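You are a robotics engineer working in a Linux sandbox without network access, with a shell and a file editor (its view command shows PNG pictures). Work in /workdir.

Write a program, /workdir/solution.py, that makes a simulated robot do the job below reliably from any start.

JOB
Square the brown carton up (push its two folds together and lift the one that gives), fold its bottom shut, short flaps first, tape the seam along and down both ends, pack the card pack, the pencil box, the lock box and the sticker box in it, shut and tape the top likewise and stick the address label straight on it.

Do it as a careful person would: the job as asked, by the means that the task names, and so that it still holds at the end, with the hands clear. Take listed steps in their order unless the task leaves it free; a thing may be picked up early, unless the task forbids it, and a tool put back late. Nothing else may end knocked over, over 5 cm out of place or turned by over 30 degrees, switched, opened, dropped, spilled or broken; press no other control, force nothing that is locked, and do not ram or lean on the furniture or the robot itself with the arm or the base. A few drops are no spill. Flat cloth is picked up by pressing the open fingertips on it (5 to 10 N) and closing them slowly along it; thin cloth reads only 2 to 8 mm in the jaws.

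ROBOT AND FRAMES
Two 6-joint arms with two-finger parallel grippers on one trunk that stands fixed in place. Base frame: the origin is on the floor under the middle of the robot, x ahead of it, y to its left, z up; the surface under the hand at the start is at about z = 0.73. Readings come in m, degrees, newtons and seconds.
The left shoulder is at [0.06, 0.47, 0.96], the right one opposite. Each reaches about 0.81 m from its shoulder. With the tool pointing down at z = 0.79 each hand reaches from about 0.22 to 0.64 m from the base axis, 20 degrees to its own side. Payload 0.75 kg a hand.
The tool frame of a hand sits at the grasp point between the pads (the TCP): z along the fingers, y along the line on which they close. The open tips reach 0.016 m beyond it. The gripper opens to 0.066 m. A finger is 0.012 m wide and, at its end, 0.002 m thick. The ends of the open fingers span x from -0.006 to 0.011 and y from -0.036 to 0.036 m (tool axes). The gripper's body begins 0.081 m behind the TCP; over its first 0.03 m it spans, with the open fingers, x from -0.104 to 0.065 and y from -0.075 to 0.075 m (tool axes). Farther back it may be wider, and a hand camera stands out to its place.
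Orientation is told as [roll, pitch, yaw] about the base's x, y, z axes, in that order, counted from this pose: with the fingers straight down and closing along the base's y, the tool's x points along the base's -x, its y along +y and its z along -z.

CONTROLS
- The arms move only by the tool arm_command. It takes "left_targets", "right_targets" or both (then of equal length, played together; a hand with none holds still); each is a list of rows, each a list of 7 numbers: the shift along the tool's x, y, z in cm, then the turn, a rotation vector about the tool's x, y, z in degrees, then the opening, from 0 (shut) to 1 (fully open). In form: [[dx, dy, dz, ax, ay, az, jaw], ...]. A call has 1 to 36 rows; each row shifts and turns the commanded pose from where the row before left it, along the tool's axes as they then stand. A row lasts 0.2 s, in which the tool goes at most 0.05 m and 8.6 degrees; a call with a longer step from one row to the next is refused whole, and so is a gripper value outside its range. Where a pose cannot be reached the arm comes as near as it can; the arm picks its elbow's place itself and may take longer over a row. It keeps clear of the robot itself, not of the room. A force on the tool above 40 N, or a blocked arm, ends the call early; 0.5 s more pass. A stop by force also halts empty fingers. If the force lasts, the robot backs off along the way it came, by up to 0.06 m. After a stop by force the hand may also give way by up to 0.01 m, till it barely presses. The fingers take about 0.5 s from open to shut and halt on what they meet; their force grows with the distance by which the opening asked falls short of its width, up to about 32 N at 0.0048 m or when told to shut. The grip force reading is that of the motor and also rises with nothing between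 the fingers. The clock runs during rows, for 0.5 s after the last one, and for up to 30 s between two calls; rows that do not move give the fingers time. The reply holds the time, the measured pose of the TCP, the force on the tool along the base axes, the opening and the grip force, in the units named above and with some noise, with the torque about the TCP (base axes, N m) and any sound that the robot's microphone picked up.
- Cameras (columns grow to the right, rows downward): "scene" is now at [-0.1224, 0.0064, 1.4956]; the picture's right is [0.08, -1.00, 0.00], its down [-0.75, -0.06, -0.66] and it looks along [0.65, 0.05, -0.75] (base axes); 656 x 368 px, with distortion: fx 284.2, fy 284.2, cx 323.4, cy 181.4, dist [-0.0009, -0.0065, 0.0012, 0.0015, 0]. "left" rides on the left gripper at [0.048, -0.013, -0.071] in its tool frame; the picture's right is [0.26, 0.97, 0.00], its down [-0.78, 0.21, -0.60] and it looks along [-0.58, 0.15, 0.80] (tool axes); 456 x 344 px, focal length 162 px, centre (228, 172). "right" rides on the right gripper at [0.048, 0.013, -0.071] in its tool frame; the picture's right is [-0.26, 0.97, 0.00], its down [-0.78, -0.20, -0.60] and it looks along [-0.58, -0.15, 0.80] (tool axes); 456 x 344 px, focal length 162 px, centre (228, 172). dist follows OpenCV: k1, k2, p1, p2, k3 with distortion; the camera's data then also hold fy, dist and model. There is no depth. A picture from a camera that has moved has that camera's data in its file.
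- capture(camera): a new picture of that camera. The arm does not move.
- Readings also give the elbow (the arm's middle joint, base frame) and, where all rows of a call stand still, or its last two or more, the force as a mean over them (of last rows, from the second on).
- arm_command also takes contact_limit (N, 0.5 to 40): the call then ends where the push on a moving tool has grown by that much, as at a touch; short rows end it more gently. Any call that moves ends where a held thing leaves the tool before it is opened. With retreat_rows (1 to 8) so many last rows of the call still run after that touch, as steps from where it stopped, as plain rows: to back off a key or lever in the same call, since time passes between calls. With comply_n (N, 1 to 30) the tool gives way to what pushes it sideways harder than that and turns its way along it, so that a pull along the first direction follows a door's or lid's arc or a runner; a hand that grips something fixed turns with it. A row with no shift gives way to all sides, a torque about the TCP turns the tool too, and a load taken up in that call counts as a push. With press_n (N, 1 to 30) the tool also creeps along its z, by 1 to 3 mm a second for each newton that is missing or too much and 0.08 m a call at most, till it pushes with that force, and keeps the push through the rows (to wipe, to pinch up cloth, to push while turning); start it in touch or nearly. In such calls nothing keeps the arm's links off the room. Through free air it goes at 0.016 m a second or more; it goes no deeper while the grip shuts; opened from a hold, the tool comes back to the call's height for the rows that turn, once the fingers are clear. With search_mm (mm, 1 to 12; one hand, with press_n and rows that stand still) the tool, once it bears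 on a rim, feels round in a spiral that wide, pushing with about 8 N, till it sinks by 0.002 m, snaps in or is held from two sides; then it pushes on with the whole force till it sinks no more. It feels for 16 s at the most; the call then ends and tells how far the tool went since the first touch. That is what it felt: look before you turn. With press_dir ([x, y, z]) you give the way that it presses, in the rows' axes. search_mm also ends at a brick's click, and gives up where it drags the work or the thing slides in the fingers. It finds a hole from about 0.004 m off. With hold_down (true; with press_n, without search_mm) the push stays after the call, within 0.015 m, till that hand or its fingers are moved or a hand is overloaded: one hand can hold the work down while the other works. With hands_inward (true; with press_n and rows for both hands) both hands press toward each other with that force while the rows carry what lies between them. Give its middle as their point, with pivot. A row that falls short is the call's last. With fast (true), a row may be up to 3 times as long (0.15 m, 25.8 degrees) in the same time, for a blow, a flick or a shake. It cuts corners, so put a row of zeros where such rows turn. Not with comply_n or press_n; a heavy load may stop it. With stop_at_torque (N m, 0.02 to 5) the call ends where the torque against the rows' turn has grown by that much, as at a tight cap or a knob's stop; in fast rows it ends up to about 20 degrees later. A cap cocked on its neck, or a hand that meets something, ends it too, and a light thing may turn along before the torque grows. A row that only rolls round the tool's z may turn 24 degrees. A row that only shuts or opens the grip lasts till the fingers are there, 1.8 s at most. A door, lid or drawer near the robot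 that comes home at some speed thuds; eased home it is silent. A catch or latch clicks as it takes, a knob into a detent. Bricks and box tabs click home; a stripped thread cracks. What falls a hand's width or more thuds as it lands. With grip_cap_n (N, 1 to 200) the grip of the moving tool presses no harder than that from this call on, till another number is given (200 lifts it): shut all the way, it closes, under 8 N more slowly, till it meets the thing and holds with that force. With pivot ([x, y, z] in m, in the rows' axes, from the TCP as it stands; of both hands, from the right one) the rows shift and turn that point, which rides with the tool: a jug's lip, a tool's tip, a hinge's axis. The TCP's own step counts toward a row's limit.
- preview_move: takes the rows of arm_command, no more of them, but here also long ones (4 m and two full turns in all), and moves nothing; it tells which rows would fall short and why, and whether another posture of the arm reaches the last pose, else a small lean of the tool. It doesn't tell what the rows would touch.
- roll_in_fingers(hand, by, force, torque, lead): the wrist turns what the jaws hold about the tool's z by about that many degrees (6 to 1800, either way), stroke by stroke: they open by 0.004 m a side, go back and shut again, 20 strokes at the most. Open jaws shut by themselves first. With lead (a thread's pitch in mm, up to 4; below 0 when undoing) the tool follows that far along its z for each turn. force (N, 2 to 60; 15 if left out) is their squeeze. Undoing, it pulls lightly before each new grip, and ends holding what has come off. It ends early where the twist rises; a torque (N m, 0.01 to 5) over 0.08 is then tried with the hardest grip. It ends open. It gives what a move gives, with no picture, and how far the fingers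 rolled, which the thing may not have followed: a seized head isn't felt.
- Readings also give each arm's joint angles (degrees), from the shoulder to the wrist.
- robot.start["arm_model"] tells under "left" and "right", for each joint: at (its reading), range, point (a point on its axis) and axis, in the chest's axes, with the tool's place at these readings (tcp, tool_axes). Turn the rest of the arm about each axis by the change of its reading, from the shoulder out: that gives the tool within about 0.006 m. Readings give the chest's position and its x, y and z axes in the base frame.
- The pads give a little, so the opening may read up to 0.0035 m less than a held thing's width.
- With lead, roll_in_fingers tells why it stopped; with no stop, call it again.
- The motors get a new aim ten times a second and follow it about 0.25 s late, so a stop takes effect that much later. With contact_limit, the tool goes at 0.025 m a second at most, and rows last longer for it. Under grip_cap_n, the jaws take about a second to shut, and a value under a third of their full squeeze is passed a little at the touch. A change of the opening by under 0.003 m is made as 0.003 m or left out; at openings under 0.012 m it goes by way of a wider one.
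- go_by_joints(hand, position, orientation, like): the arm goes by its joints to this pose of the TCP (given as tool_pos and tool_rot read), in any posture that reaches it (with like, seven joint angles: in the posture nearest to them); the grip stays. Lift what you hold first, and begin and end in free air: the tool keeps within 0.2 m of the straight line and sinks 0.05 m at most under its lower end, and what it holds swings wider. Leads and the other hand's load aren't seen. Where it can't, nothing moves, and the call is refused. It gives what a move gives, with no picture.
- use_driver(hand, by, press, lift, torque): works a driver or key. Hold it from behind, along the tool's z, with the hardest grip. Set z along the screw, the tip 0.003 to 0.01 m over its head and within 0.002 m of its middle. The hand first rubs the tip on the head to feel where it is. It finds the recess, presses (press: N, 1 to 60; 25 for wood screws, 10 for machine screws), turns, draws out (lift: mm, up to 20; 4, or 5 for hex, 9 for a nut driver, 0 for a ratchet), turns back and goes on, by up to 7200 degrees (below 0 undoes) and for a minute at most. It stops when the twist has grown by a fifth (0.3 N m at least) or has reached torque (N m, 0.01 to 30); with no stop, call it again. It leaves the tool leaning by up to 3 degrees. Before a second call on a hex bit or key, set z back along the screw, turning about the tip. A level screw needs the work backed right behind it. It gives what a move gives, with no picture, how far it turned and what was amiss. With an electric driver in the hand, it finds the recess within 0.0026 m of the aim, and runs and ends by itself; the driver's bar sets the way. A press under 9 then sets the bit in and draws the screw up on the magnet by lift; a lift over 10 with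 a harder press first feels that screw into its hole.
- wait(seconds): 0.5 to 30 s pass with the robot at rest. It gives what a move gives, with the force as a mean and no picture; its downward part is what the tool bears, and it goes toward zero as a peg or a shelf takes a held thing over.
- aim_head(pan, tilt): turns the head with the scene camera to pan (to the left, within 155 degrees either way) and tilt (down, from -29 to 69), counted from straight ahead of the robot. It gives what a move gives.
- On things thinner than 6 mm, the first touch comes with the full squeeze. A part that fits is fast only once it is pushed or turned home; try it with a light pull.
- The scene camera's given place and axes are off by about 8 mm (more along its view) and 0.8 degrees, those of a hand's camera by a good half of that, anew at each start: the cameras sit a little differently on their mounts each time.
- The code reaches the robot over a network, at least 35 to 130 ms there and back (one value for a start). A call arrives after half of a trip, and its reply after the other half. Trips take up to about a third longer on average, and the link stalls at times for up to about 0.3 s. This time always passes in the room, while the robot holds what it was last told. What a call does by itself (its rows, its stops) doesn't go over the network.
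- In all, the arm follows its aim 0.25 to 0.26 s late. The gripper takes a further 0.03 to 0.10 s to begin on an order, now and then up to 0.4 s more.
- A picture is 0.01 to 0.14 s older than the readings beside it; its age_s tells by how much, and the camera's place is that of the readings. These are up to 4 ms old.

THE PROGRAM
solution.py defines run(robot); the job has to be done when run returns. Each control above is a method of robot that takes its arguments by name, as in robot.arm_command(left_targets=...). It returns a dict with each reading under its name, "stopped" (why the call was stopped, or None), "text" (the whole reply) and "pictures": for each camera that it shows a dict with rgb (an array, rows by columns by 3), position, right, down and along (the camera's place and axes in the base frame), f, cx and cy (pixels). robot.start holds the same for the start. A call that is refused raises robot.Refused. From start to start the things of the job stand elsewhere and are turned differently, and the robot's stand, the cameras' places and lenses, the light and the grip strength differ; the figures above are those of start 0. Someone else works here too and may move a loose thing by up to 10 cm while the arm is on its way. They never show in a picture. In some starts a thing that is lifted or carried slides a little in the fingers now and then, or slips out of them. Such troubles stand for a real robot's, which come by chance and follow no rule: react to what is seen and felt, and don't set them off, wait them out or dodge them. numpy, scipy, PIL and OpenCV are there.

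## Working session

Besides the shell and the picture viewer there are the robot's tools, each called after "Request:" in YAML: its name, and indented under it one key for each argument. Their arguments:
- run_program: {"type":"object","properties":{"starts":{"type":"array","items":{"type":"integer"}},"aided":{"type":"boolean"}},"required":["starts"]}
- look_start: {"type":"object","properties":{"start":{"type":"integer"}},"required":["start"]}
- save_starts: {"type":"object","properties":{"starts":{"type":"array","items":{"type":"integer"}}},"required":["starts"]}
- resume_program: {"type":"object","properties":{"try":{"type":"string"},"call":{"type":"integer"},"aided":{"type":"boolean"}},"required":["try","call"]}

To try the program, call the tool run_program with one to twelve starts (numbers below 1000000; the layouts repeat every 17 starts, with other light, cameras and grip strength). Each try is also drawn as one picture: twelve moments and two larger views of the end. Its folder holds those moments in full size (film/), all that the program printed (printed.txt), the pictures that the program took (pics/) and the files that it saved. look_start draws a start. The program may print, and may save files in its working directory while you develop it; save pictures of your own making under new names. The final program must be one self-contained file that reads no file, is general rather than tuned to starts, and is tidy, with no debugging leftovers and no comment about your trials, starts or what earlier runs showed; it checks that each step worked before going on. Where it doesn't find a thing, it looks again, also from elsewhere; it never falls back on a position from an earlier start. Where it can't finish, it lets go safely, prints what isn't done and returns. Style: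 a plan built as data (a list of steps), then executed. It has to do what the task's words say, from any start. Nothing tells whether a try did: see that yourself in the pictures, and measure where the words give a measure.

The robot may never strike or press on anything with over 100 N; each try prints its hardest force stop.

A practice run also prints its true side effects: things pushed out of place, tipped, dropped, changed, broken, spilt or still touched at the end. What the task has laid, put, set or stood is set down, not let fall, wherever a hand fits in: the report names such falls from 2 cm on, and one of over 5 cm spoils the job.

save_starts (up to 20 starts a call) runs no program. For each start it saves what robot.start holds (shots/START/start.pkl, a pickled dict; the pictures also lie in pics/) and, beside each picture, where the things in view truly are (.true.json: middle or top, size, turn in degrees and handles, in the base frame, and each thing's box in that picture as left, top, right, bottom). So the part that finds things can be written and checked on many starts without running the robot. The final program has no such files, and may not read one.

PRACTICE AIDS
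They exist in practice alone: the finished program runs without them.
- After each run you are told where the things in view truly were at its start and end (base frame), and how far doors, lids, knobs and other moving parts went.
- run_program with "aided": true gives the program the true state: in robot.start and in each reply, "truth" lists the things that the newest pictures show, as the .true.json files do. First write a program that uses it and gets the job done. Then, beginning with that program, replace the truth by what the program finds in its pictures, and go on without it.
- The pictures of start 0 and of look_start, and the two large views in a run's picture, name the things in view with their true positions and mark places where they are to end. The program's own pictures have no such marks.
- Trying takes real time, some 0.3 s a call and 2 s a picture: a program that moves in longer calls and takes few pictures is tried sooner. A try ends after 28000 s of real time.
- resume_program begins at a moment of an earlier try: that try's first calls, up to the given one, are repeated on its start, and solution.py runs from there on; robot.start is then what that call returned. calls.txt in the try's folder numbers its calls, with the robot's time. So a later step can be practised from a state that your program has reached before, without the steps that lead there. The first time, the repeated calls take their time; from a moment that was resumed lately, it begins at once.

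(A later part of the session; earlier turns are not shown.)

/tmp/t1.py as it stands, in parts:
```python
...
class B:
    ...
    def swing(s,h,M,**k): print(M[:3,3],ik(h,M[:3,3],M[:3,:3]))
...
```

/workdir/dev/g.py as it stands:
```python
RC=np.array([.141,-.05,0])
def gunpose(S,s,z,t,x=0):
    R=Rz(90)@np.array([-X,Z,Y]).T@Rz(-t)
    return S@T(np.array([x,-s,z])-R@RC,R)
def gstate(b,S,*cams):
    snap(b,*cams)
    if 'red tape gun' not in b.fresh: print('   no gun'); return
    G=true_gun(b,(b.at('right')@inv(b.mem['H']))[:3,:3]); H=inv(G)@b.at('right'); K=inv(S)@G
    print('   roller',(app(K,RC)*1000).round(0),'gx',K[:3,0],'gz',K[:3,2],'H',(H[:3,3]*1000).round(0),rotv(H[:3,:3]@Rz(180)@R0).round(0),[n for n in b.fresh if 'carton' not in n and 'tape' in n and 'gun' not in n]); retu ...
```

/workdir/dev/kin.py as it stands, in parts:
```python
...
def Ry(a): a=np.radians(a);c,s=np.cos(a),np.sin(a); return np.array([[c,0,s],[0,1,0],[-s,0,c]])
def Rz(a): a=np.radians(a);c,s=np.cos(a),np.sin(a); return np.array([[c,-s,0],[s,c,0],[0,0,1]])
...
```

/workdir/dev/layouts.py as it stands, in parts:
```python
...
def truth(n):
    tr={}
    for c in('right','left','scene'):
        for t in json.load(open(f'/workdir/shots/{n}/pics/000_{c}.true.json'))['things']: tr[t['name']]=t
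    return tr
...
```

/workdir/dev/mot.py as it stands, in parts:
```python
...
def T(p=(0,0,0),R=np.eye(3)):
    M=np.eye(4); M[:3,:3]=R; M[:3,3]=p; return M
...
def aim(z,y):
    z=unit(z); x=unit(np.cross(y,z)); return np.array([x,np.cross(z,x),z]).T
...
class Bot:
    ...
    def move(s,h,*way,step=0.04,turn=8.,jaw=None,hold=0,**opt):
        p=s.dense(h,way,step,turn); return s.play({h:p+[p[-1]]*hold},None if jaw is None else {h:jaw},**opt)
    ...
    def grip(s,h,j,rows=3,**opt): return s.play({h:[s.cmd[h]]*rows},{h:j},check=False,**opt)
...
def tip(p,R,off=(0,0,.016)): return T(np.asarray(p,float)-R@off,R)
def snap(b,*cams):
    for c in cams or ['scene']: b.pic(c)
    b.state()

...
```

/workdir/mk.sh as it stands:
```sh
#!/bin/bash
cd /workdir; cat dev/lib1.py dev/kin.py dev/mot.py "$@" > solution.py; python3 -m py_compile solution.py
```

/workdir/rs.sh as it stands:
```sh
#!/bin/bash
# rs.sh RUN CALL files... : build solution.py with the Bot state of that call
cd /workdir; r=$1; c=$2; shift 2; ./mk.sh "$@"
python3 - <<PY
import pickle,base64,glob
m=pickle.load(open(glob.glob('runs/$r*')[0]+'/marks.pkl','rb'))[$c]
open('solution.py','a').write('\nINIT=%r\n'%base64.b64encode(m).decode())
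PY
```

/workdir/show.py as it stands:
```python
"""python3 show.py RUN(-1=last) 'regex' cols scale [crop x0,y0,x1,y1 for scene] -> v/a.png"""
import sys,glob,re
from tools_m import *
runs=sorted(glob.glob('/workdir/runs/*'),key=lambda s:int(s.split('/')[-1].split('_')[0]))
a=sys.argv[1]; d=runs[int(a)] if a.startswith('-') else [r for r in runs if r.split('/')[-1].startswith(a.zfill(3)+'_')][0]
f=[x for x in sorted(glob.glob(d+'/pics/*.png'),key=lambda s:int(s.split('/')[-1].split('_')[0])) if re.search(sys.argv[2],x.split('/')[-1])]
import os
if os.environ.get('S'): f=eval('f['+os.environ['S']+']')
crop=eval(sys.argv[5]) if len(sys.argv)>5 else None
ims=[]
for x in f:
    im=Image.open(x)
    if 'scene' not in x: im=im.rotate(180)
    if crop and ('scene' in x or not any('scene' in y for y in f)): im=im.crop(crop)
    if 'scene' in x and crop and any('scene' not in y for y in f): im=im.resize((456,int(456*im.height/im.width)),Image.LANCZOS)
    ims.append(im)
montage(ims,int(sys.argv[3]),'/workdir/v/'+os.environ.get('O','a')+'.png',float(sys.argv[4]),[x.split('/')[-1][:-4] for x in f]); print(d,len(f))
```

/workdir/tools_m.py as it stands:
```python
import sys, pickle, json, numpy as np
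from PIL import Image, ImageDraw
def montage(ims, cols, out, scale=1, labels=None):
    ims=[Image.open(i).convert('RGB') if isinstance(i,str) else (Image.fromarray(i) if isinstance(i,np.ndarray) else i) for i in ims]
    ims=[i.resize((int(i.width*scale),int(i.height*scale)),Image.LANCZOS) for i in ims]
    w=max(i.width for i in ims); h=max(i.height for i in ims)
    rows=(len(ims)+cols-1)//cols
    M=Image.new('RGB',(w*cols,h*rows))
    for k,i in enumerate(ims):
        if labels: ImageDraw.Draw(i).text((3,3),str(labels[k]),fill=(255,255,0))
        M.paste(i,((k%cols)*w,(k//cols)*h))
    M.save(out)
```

```bash
cd /workdir && cat $(ls -d runs/* | tail -1)/printed.txt | cut -c1-390; S=-3: python3 show.py -1 'scene|left' 2 2 '[190,70,440,260]'
```

```text
   ! heard: snap
#319 434s  r at 139,34,1062 err -5,-1,-21 F -1,-0,-8 gap 24.8 q 100,11,100,-78,58,39
   TRUE  BBF=90 FBF=90 LBF=90 LW=90 RBF=90 carton[0.402, -0.134, 0.851] y-19.0 t90 gun[0.187, 0.011, 1.051] y-29.0 t90 inside[0.427, -0.062, 0.891] y-19.0 t
   roller [-21. 180. 190.] gx [-0.128 -0.732 -0.669] gz [-0.985  0.172  0.   ] H [-47. -27.   3.] [ -4. -31.  11.] []
#321 436s  l at 370,177,942 err 4,-4,-3 F 5,-3,-1 gap 45.9 q 21,20,103,57,75,65
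#322 439s  r at 411,-251,1172 err -3,-3,-15 F -3,-1,-8 gap 22.6 q 18,-16,101,38,54,-74
#323 446s  r at 370,-499,879 err -1,6,-0 F 0,1,-1 gap 21.8 q -15,-11,150,64,18,95
#324 449s  r at 369,-499,780 err -2,5,1 F -2,0,2 gap 21.8 q -15,15,152,142,26,15
#325 452s touch r at 367,-498,751 err -3,6,0 F -0,1,-3 gap 21.8 q -15,23,152,149,32,6
#326 453s  r at 368,-498,752 err -3,6,1 F 1,-1,0 gap 65.9 q -15,23,152,149,32,6
#327 455s  r at 380,-501,893 err -10,3,-8 F -0,-1,-4 gap 65.9 q -15,-11,145,49,21,113
   TRUE  BBF=90 FBF=90 LBF=90 LW=90 RBF=90 carton[0.402, -0.134, 0.851] y-19.0 t90 inside[0.427, -0.062, 0.891] y-19.0 t
#329 458s  l at 502,179,848 err 5,-3,2 F 0,-0,2 gap 65.9 q 32,26,106,24,12,1
   TRUE  BBF=90 FBF=90 LBF=90 LW=90 carton[0.402, -0.134, 0.851] y-19.0 t90 inside[0.427, -0.062, 0.891] y-19.0 t
#331 461s  l at 512,213,805 err -15,-7,-16 F -13,4,-1 gap 65.9 q 9,52,86,78,72,-64
   TRUE  BBF=90 LBF=90 LW=90 carton[0.402, -0.134, 0.851] y-19.0 t90 inside[0.427, -0.062, 0.891] y-19.0 t
{'name': 'address label', 'centre': [0.534, 0.164, 0.805], 'size': [0.076, 0.06, 0.0], 'yaw': -93.0, 'tilt': 0, 'foot_top_z': [0.805, 0.806]} {'name': 'label feeder', 'centre': [0.586, 0.162, 0.767], 'size': [0.12, 0.118, 0.075], 'yaw': -93.0, 'tilt': 0, 'foot_top_z': [0.73, 0.805]}
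real 52                                                                                                                                                                                                                                                                                                                                                                                               
/workdir/runs/057_start12 3
```

View /workdir/v/a.png

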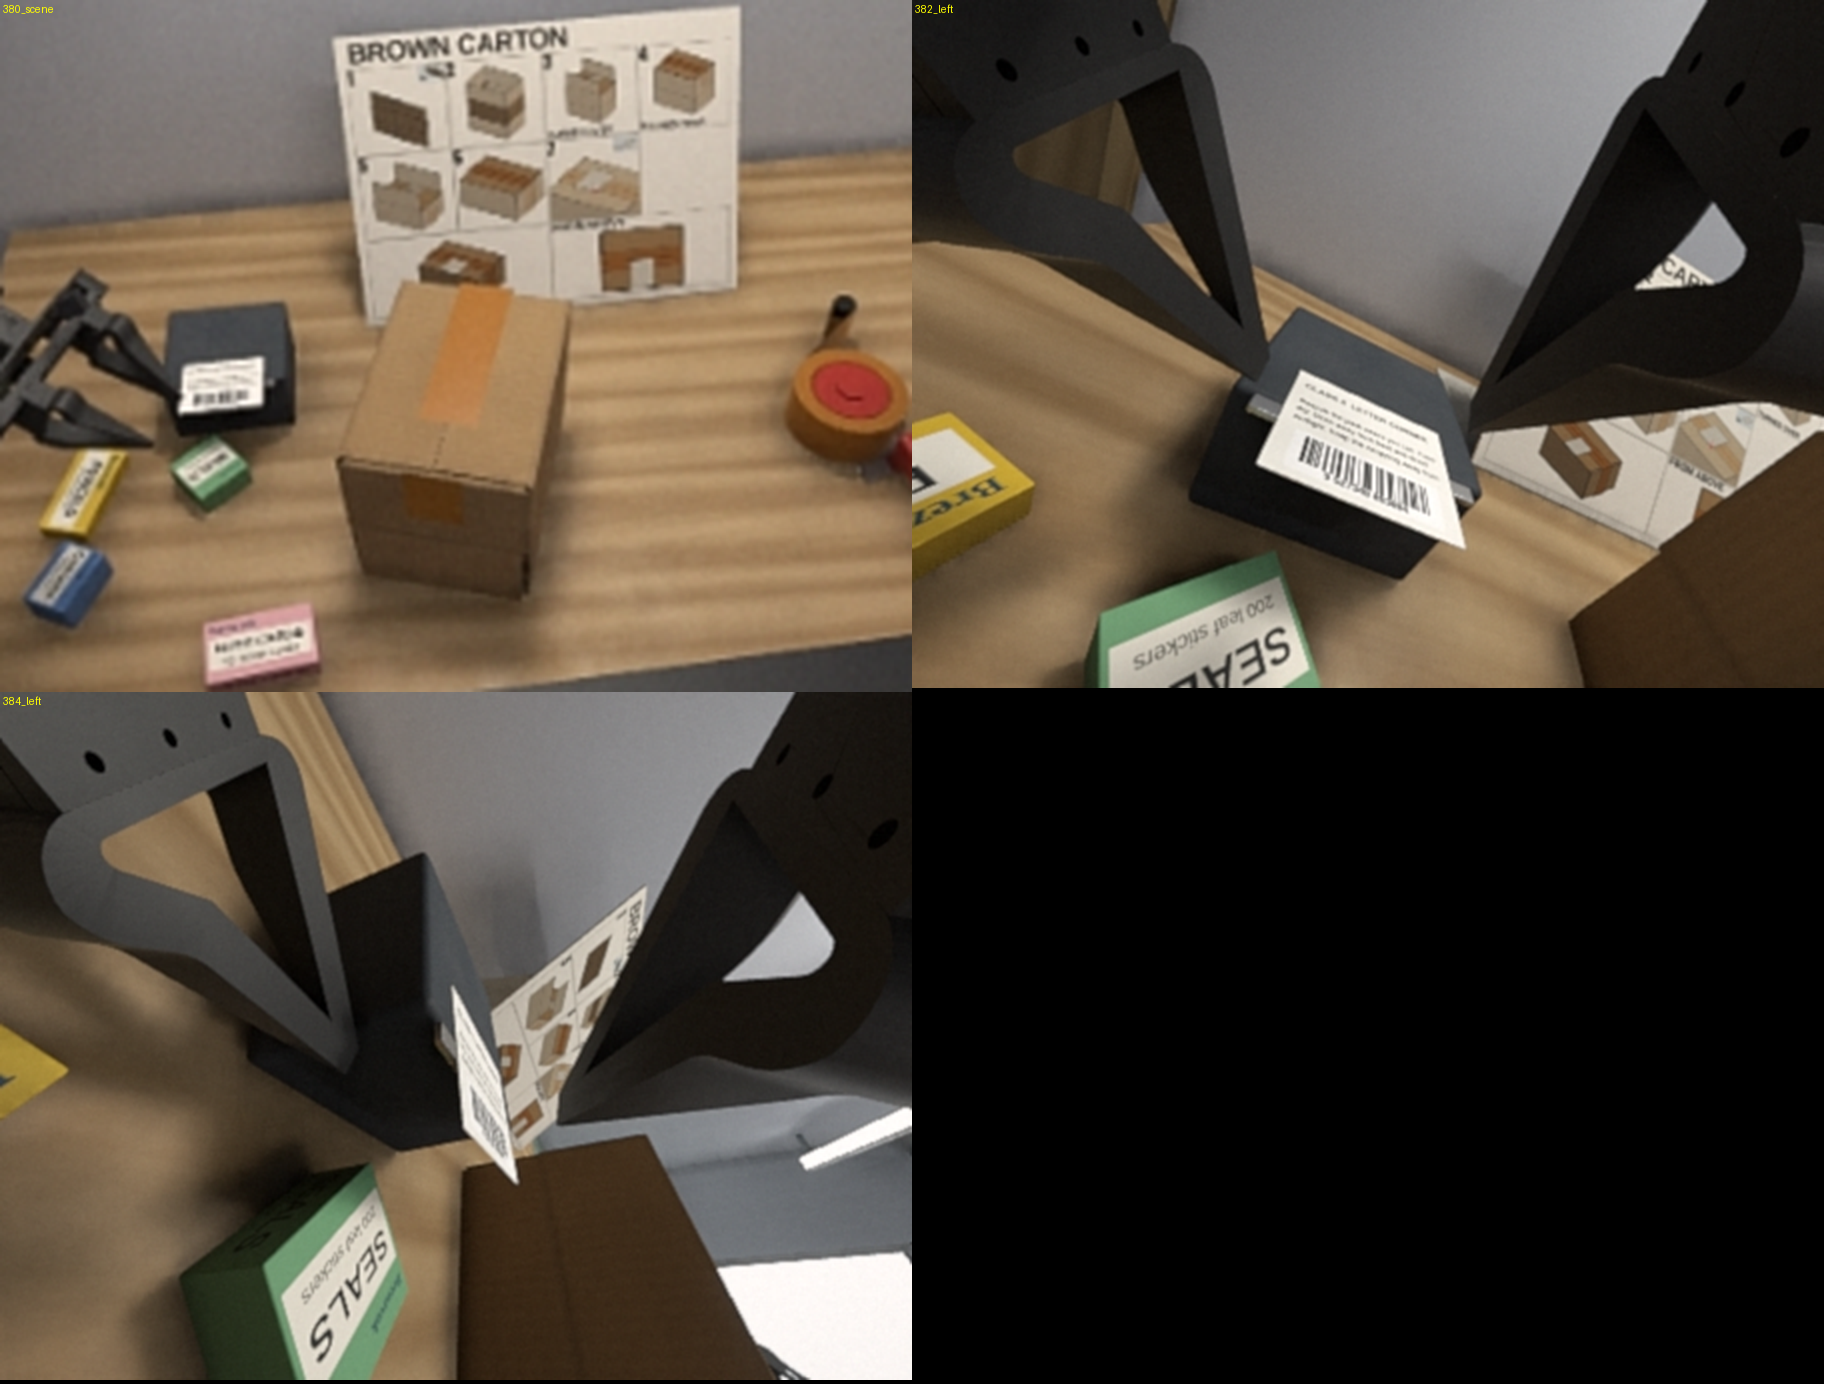

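```bash
cd /workdir && cat > dev/e36.py <<'E'
def body(b):
    S=T([.427,-.062,.73],Rz(71)); top=.170
    def lab(*c):
        snap(b,*c); print('   ',{k:v for k,v in b.fresh.get('address label',{}).items() if k!='name'},[n for n in b.fresh if 'label' in n])
    # fingers along +x, closing vertically, camera to the left
    G=lambda p,yaw=0:Rz(yaw)@Ry(p)@aim(X,-Z)
    t=b.truth['address label']; L=T(t['centre'],Rz(t['yaw']+90))
    P=lambda x,z=0:L@tip([x,0,z],G(20))
    b.swing('left',P(-.09,.04),jaw=.4); b.move('left',P(-.045,.003),step=.012); lab('left','scene')
    b.move('left',P(-.016,.003),step=.008); lab('left','scene'); b.grip('left',0); lab('left','scene')
    b.move('left',P(-.03,.01),step=.004); lab('left','scene')
    b.move('left',P(-.06,.03),step=.005); lab('left','scene')
    b.move('left',P(-.12,.14),step=.02); lab('left','scene')
    print(b.r['text'])
E
./rs.sh 057 328 dev/g.py dev/e36.py
```

```text
(no output)
```

Request:
resume_program:
  try: "057_start12"
  call: 328
  aided: true

```text
start 12: the program ran to its end; ended at 477 s after 20 calls; force stops 1, the hardest at 40 N; side effects: parcel label feed tipped; parcel label is still touched; picture: runs/058_start12/film.png
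truly, at the start (base frame, m): card pack middle [0.282, 0.125, 0.742], turned -87.0 degrees; brown carton inside top [0.347, -0.075, 0.808], turned -90.0 degrees; pencil box middle [0.469, 0.301, 0.739], turned 163.0 degrees; lock box middle [0.365, 0.3, 0.746], turned 152.0 degrees; sticker box middle [0.468, 0.176, 0.744], turned 128.0 degrees; address label middle [0.53, 0.16, 0.806], turned -90.0 degrees; brown carton left bottom flap middle [0.307, -0.045, 0.738], turned to 0.0 degrees (shut 90.0, open 0.0); brown carton front bottom flap middle [0.303, -0.075, 0.732], turned to 0.0 degrees (shut 90.0, open 0.0); brown carton left wall middle [0.387, -0.045, 0.738], turned to 2.0 degrees (shut 90.0, open 0.0); brown carton back bottom flap middle [0.303, -0.225, 0.741], turned to 0.0 degrees (shut 90.0, open 0.0); brown carton back wall middle [0.387, -0.225, 0.741], turned to 178.0 degrees (shut 90.0, open 0.0); brown carton left top flap middle [0.467, -0.045, 0.738], turned to 0.0 degrees (shut 90.0, open 0.0); brown carton front top flap middle [0.471, -0.075, 0.732], turned to 0.0 degrees (shut 90.0, open 0.0); label feeder middle [0.583, 0.16, 0.767], turned -90.0 degrees; brown carton back top flap middle [0.471, -0.225, 0.741], turned to 0.0 degrees (shut 90.0, open 0.0)
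truly, at the end (base frame, m): brown carton middle [0.402, -0.134, 0.851], turned -19.0 degrees; card pack middle [0.281, 0.13, 0.742], turned -85.0 degrees; brown carton inside top [0.427, -0.062, 0.891], turned -19.0 degrees; pencil box middle [0.469, 0.301, 0.739], turned 163.0 degrees; sticker box middle [0.382, 0.192, 0.744], turned 120.0 degrees; address label middle [0.423, 0.167, 0.864], turned -94.0 degrees; label feeder middle [0.431, 0.166, 0.799], turned -94.0 degrees; red tape gun middle [0.422, -0.459, 0.759], turned 11.0 degrees; brown carton back bottom flap middle [0.44, -0.025, 0.897], turned to 90.3 degrees (shut 90.0, open 0.0); brown carton left wall middle [0.326, -0.026, 0.851], turned to 90.1 degrees (shut 90.0, open 0.0); brown carton left bottom flap middle [0.362, -0.039, 0.893], turned to 90.0 degrees (shut 90.0, open 0.0); brown carton left top flap middle [0.326, -0.026, 0.772], turned to -1.2 degrees (shut 90.0, open 0.0); brown carton front bottom flap middle [0.415, -0.098, 0.897], turned to 89.9 degrees (shut 90.0, open 0.0); brown carton right top flap middle [0.528, -0.096, 0.772], turned to 0.0 degrees (shut 90.0, open 0.0); brown carton front top flap middle [0.403, -0.134, 0.768], turned to 0.7 degrees (shut 90.0, open 0.0); yellow t-shirt middle [0.43, -0.905, 0.762], its own corners (two of the hem, then the upper outer ends) [[0.351, -0.91, 0.731], [0.423, -0.901, 0.731], [0.48, -1.004, 0.731], [0.376, -0.829, 0.731]], the middle of its top edge [0.514, -0.928, 0.735], 21% lying open
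truly, parts that move: brown carton left bottom flap turns from 90 (shut) to 0 (open) degrees: 0 at the start, 0 to 90 on the way, 90 at the end; brown carton front bottom flap turns from 90 (shut) to 0 (open) degrees: 0 at the start, 0 to 89.9 on the way, 89.9 at the end; brown carton left wall turns from 90 (shut) to 0 (open) degrees: 2 at the start, 2 to 90.1 on the way, 90.1 at the end; brown carton back bottom flap turns from 90 (shut) to 0 (open) degrees: 0 at the start, 0 to 90.3 on the way, 90.3 at the end; brown carton back wall turns from 90 (shut) to 0 (open) degrees: 178 at the start, 89.9 to 178 on the way, 89.9 at the end; brown carton left top flap turns from 90 (shut) to 0 (open) degrees: 0 at the start, -1.2 to 0 on the way, -1.2 at the end; brown carton front top flap turns from 90 (shut) to 0 (open) degrees: 0 at the start, 0 to 0.7 on the way, 0.7 at the end; brown carton back top flap turns from 90 (shut) to 0 (open) degrees: 0 at the start, 0 to 0 on the way, 0 at the end

right_tool_pos: [0.3828, -0.5005, 0.8975]
right_tool_rot: [-2.1, 35.5, -171.2]
right_ft_force: [2.0, 1.0, 0.7]
right_moment: [0.01, 0.05, -0.03]
right_finger_gap: 0.0659
right_grip_force: 0.1
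right_joint angles: [-14.9, -11.6, 0.0, 144.9, 48.6, 20.9, 113.5]
right_elbow: [0.0579, -0.47, 1.2661]
left joints allow a turn about the tool's z of: [40.0, -310.0]
chest position: [0.0, 0.0, 0.9599]
chest axes: [[1.0, 0.0, 0.0], [0.0, 1.0, -0.0001], [0.0, 0.0001, 1.0]]
head pan, tilt: [-8.0, 50.1]
stops so far: 1, the hardest at 40 N
stopped in row 7 (left hand): the force on the tool passed its limit at 40 N (the readings are from after the stop); the commanded pose is now the measured one
real 35
```

```bash
cd /workdir && cat $(ls -d runs/* | tail -1)/printed.txt | cut -c1-220 | grep -v TRUE; python3 show.py -1 'scene|left' 4 1 '[150,70,400,260]'
```

```text
#330 465s  l at 431,158,854 err 6,-2,2 F 1,-1,1 gap 25.9 q 60,33,117,-106,58,-119
#331 466s  l at 471,157,813 err 1,-3,-1 F -4,4,3 gap 25.9 q 54,41,110,-112,56,-118
    {'centre': [0.53, 0.16, 0.806], 'size': [0.076, 0.06, 0.0], 'yaw': -90.0, 'tilt': 0, 'foot_top_z': [0.805, 0.806]} ['address label', 'label feeder']
#334 468s  l at 499,156,813 err 0,-4,-1 F -4,3,3 gap 25.9 q 51,43,106,-114,53,-120
    {'centre': [0.53, 0.16, 0.806], 'size': [0.076, 0.06, 0.0], 'yaw': -90.0, 'tilt': 0, 'foot_top_z': [0.805, 0.806]} ['address label', 'label feeder']
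#337 470s  l at 500,155,820 err 1,-5,6 F -16,10,14 gap 0.7 q 52,42,106,-114,54,-120
    {'centre': [0.53, 0.16, 0.809], 'size': [0.076, 0.06, 0.0], 'yaw': -90.0, 'tilt': 0, 'foot_top_z': [0.805, 0.813]} ['address label', 'label feeder']
#340 472s  l at 497,156,821 err 12,-4,-0 F 14,-9,-5 gap 0.4 q 52,42,107,-114,54,-120
    {'centre': [0.528, 0.161, 0.809], 'size': [0.076, 0.06, 0.0], 'yaw': -91.0, 'tilt': 0, 'foot_top_z': [0.805, 0.813]} ['address label', 'label feeder']
#343 474s  l at 465,169,823 err 10,9,-19 F 10,-5,-14 gap 0.7 q 54,38,113,-110,55,-121
    {'centre': [0.495, 0.17, 0.81], 'size': [0.076, 0.06, 0.0], 'yaw': -97.0, 'tilt': 0, 'foot_top_z': [0.805, 0.814]} ['address label', 'label feeder']
   STOP stopped in row 7 (left hand): the force on the tool passed its limit at 40 N (the readings
#346 477s  l at 398,167,891 err 0,0,0 F -2,2,1 gap 0.0 q 64,23,120,-93,57,-136
    {'centre': [0.423, 0.167, 0.864], 'size': [0.076, 0.06, 0.0], 'yaw': -94.0, 'tilt': 48, 'foot_top_z': [0.841, 0.886]} ['address label', 'label feeder']
t: 476.6
left_tool_pos: [0.3983, 0.1666, 0.8907]
left_tool_rot: [-65.7, -5.1, 90.9]
left_ft_force: [-1.8, 1.8, 0.7]
left_moment: [-0.02, 0.17, -0.08]
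left_finger_gap: 0.0
left_grip_force: 27.9
left_joint angles: [63.5, 22.9, 0.0, 120.5, -93.1, 57.0, -136.4]
left_elbow: [0.137, 0.3171, 1.2132]
right_tool_pos: [0.3828, -0.5005, 0.8975]
right_tool_rot: [-2.1, 35.5, -171.2]
right_ft_force: [2.0, 1.0, 0.7]
right_moment: [0.01, 0.05, -0.03]
right_finger_gap: 0.0659
right_grip_force: 0.1
right_joint angles: [-14.9, -11.6, 0.0, 144.9, 48.6, 20.9, 113.5]
right_elbow: [0.0579, -0.47, 1.2661]
left joints allow a turn about the tool's z of: [40.0, -310.0]
chest position: [0.0, 0.0, 0.9599]
chest axes: [[1.0, 0.0, 0.0], [0.0, 1.0, -0.0001], [0.0, 0.0001, 1.0]]
head pan, tilt: [-8.0, 50.1]
stops so far: 1, the hardest at 40 N
stopped in row 7 (left hand): the force on the tool passed its limit at 40 N (the readings are from after the stop); the commanded pose is now the measured one
real 35                                                                                                                                                                                                                     
/workdir/runs/058_start12 13
```

View /workdir/v/a.png

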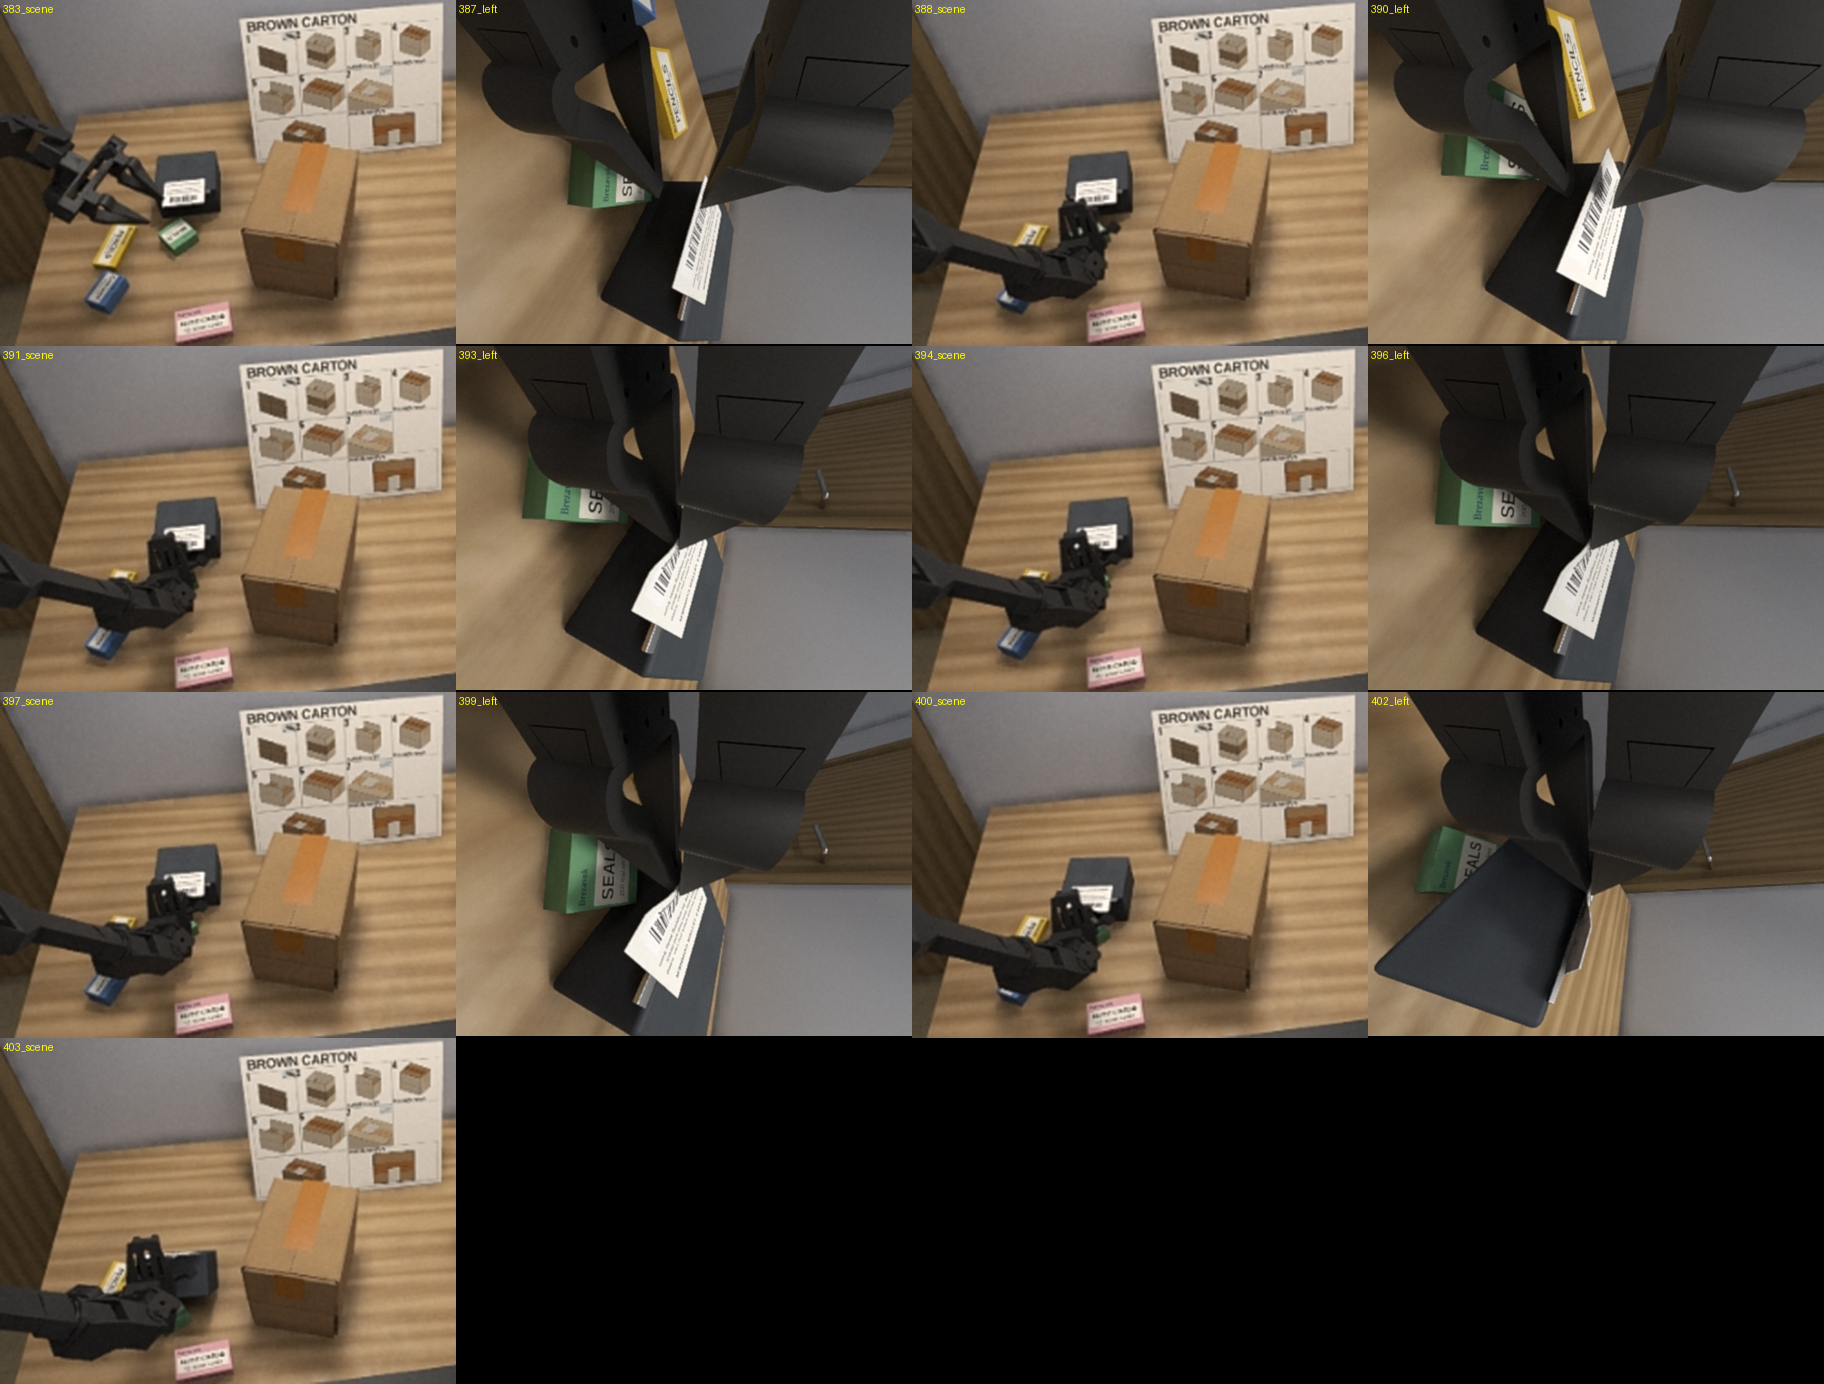

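```bash
cd /workdir; ls; ls dev; cat mk.sh rs.sh last.sh
```

```text
__pycache__
dev
last.sh
mk.sh
pics
rs.sh
runs
shots
show.py
solution.py
start0
tools_m.py
v
an_cam.py
an_fric.py
an_kp.py
an_kp2.py
an_tab.py
base.py
dump.py
e1.py
e10.py
e11.py
e12.py
e13.py
e14.py
e15.py
e16.py
e17.py
e18.py
e19.py
e2.py
e20.py
e21.py
e22.py
e23.py
e24.py
e25.py
e26.py
e27.py
e28.py
e29.py
e3.py
e30.py
e31.py
e32.py
e33.py
e34.py
e35.py
e36.py
e4.py
e5.py
e6.py
e7.py
e8.py
e9.py
fake.py
g.py
kin.py
layouts.py
lib0.py
lib1.py
mot.py
vis0.py
#!/bin/bash
cd /workdir; cat dev/lib1.py dev/kin.py dev/mot.py "$@" > solution.py; python3 -m py_compile solution.py
#!/bin/bash
# rs.sh RUN CALL files... : build solution.py with the Bot state of that call
cd /workdir; r=$1; c=$2; shift 2; ./mk.sh "$@"
python3 - <<PY
import pickle,base64,glob
m=pickle.load(open(glob.glob('runs/$r*')[0]+'/marks.pkl','rb'))[$c]
open('solution.py','a').write('\nINIT=%r\n'%base64.b64encode(m).decode())
PY
#!/bin/bash
d=$(ls -d /workdir/runs/* | sort -t/ -k4 -n | tail -1); cat $d/printed.txt | sed 's/ M \[[^]]*\]//; s/ tNone//; s/  */ /g; s/\[ /[/g; s/ \]/]/g' | cut -c1-${1:-200}
```

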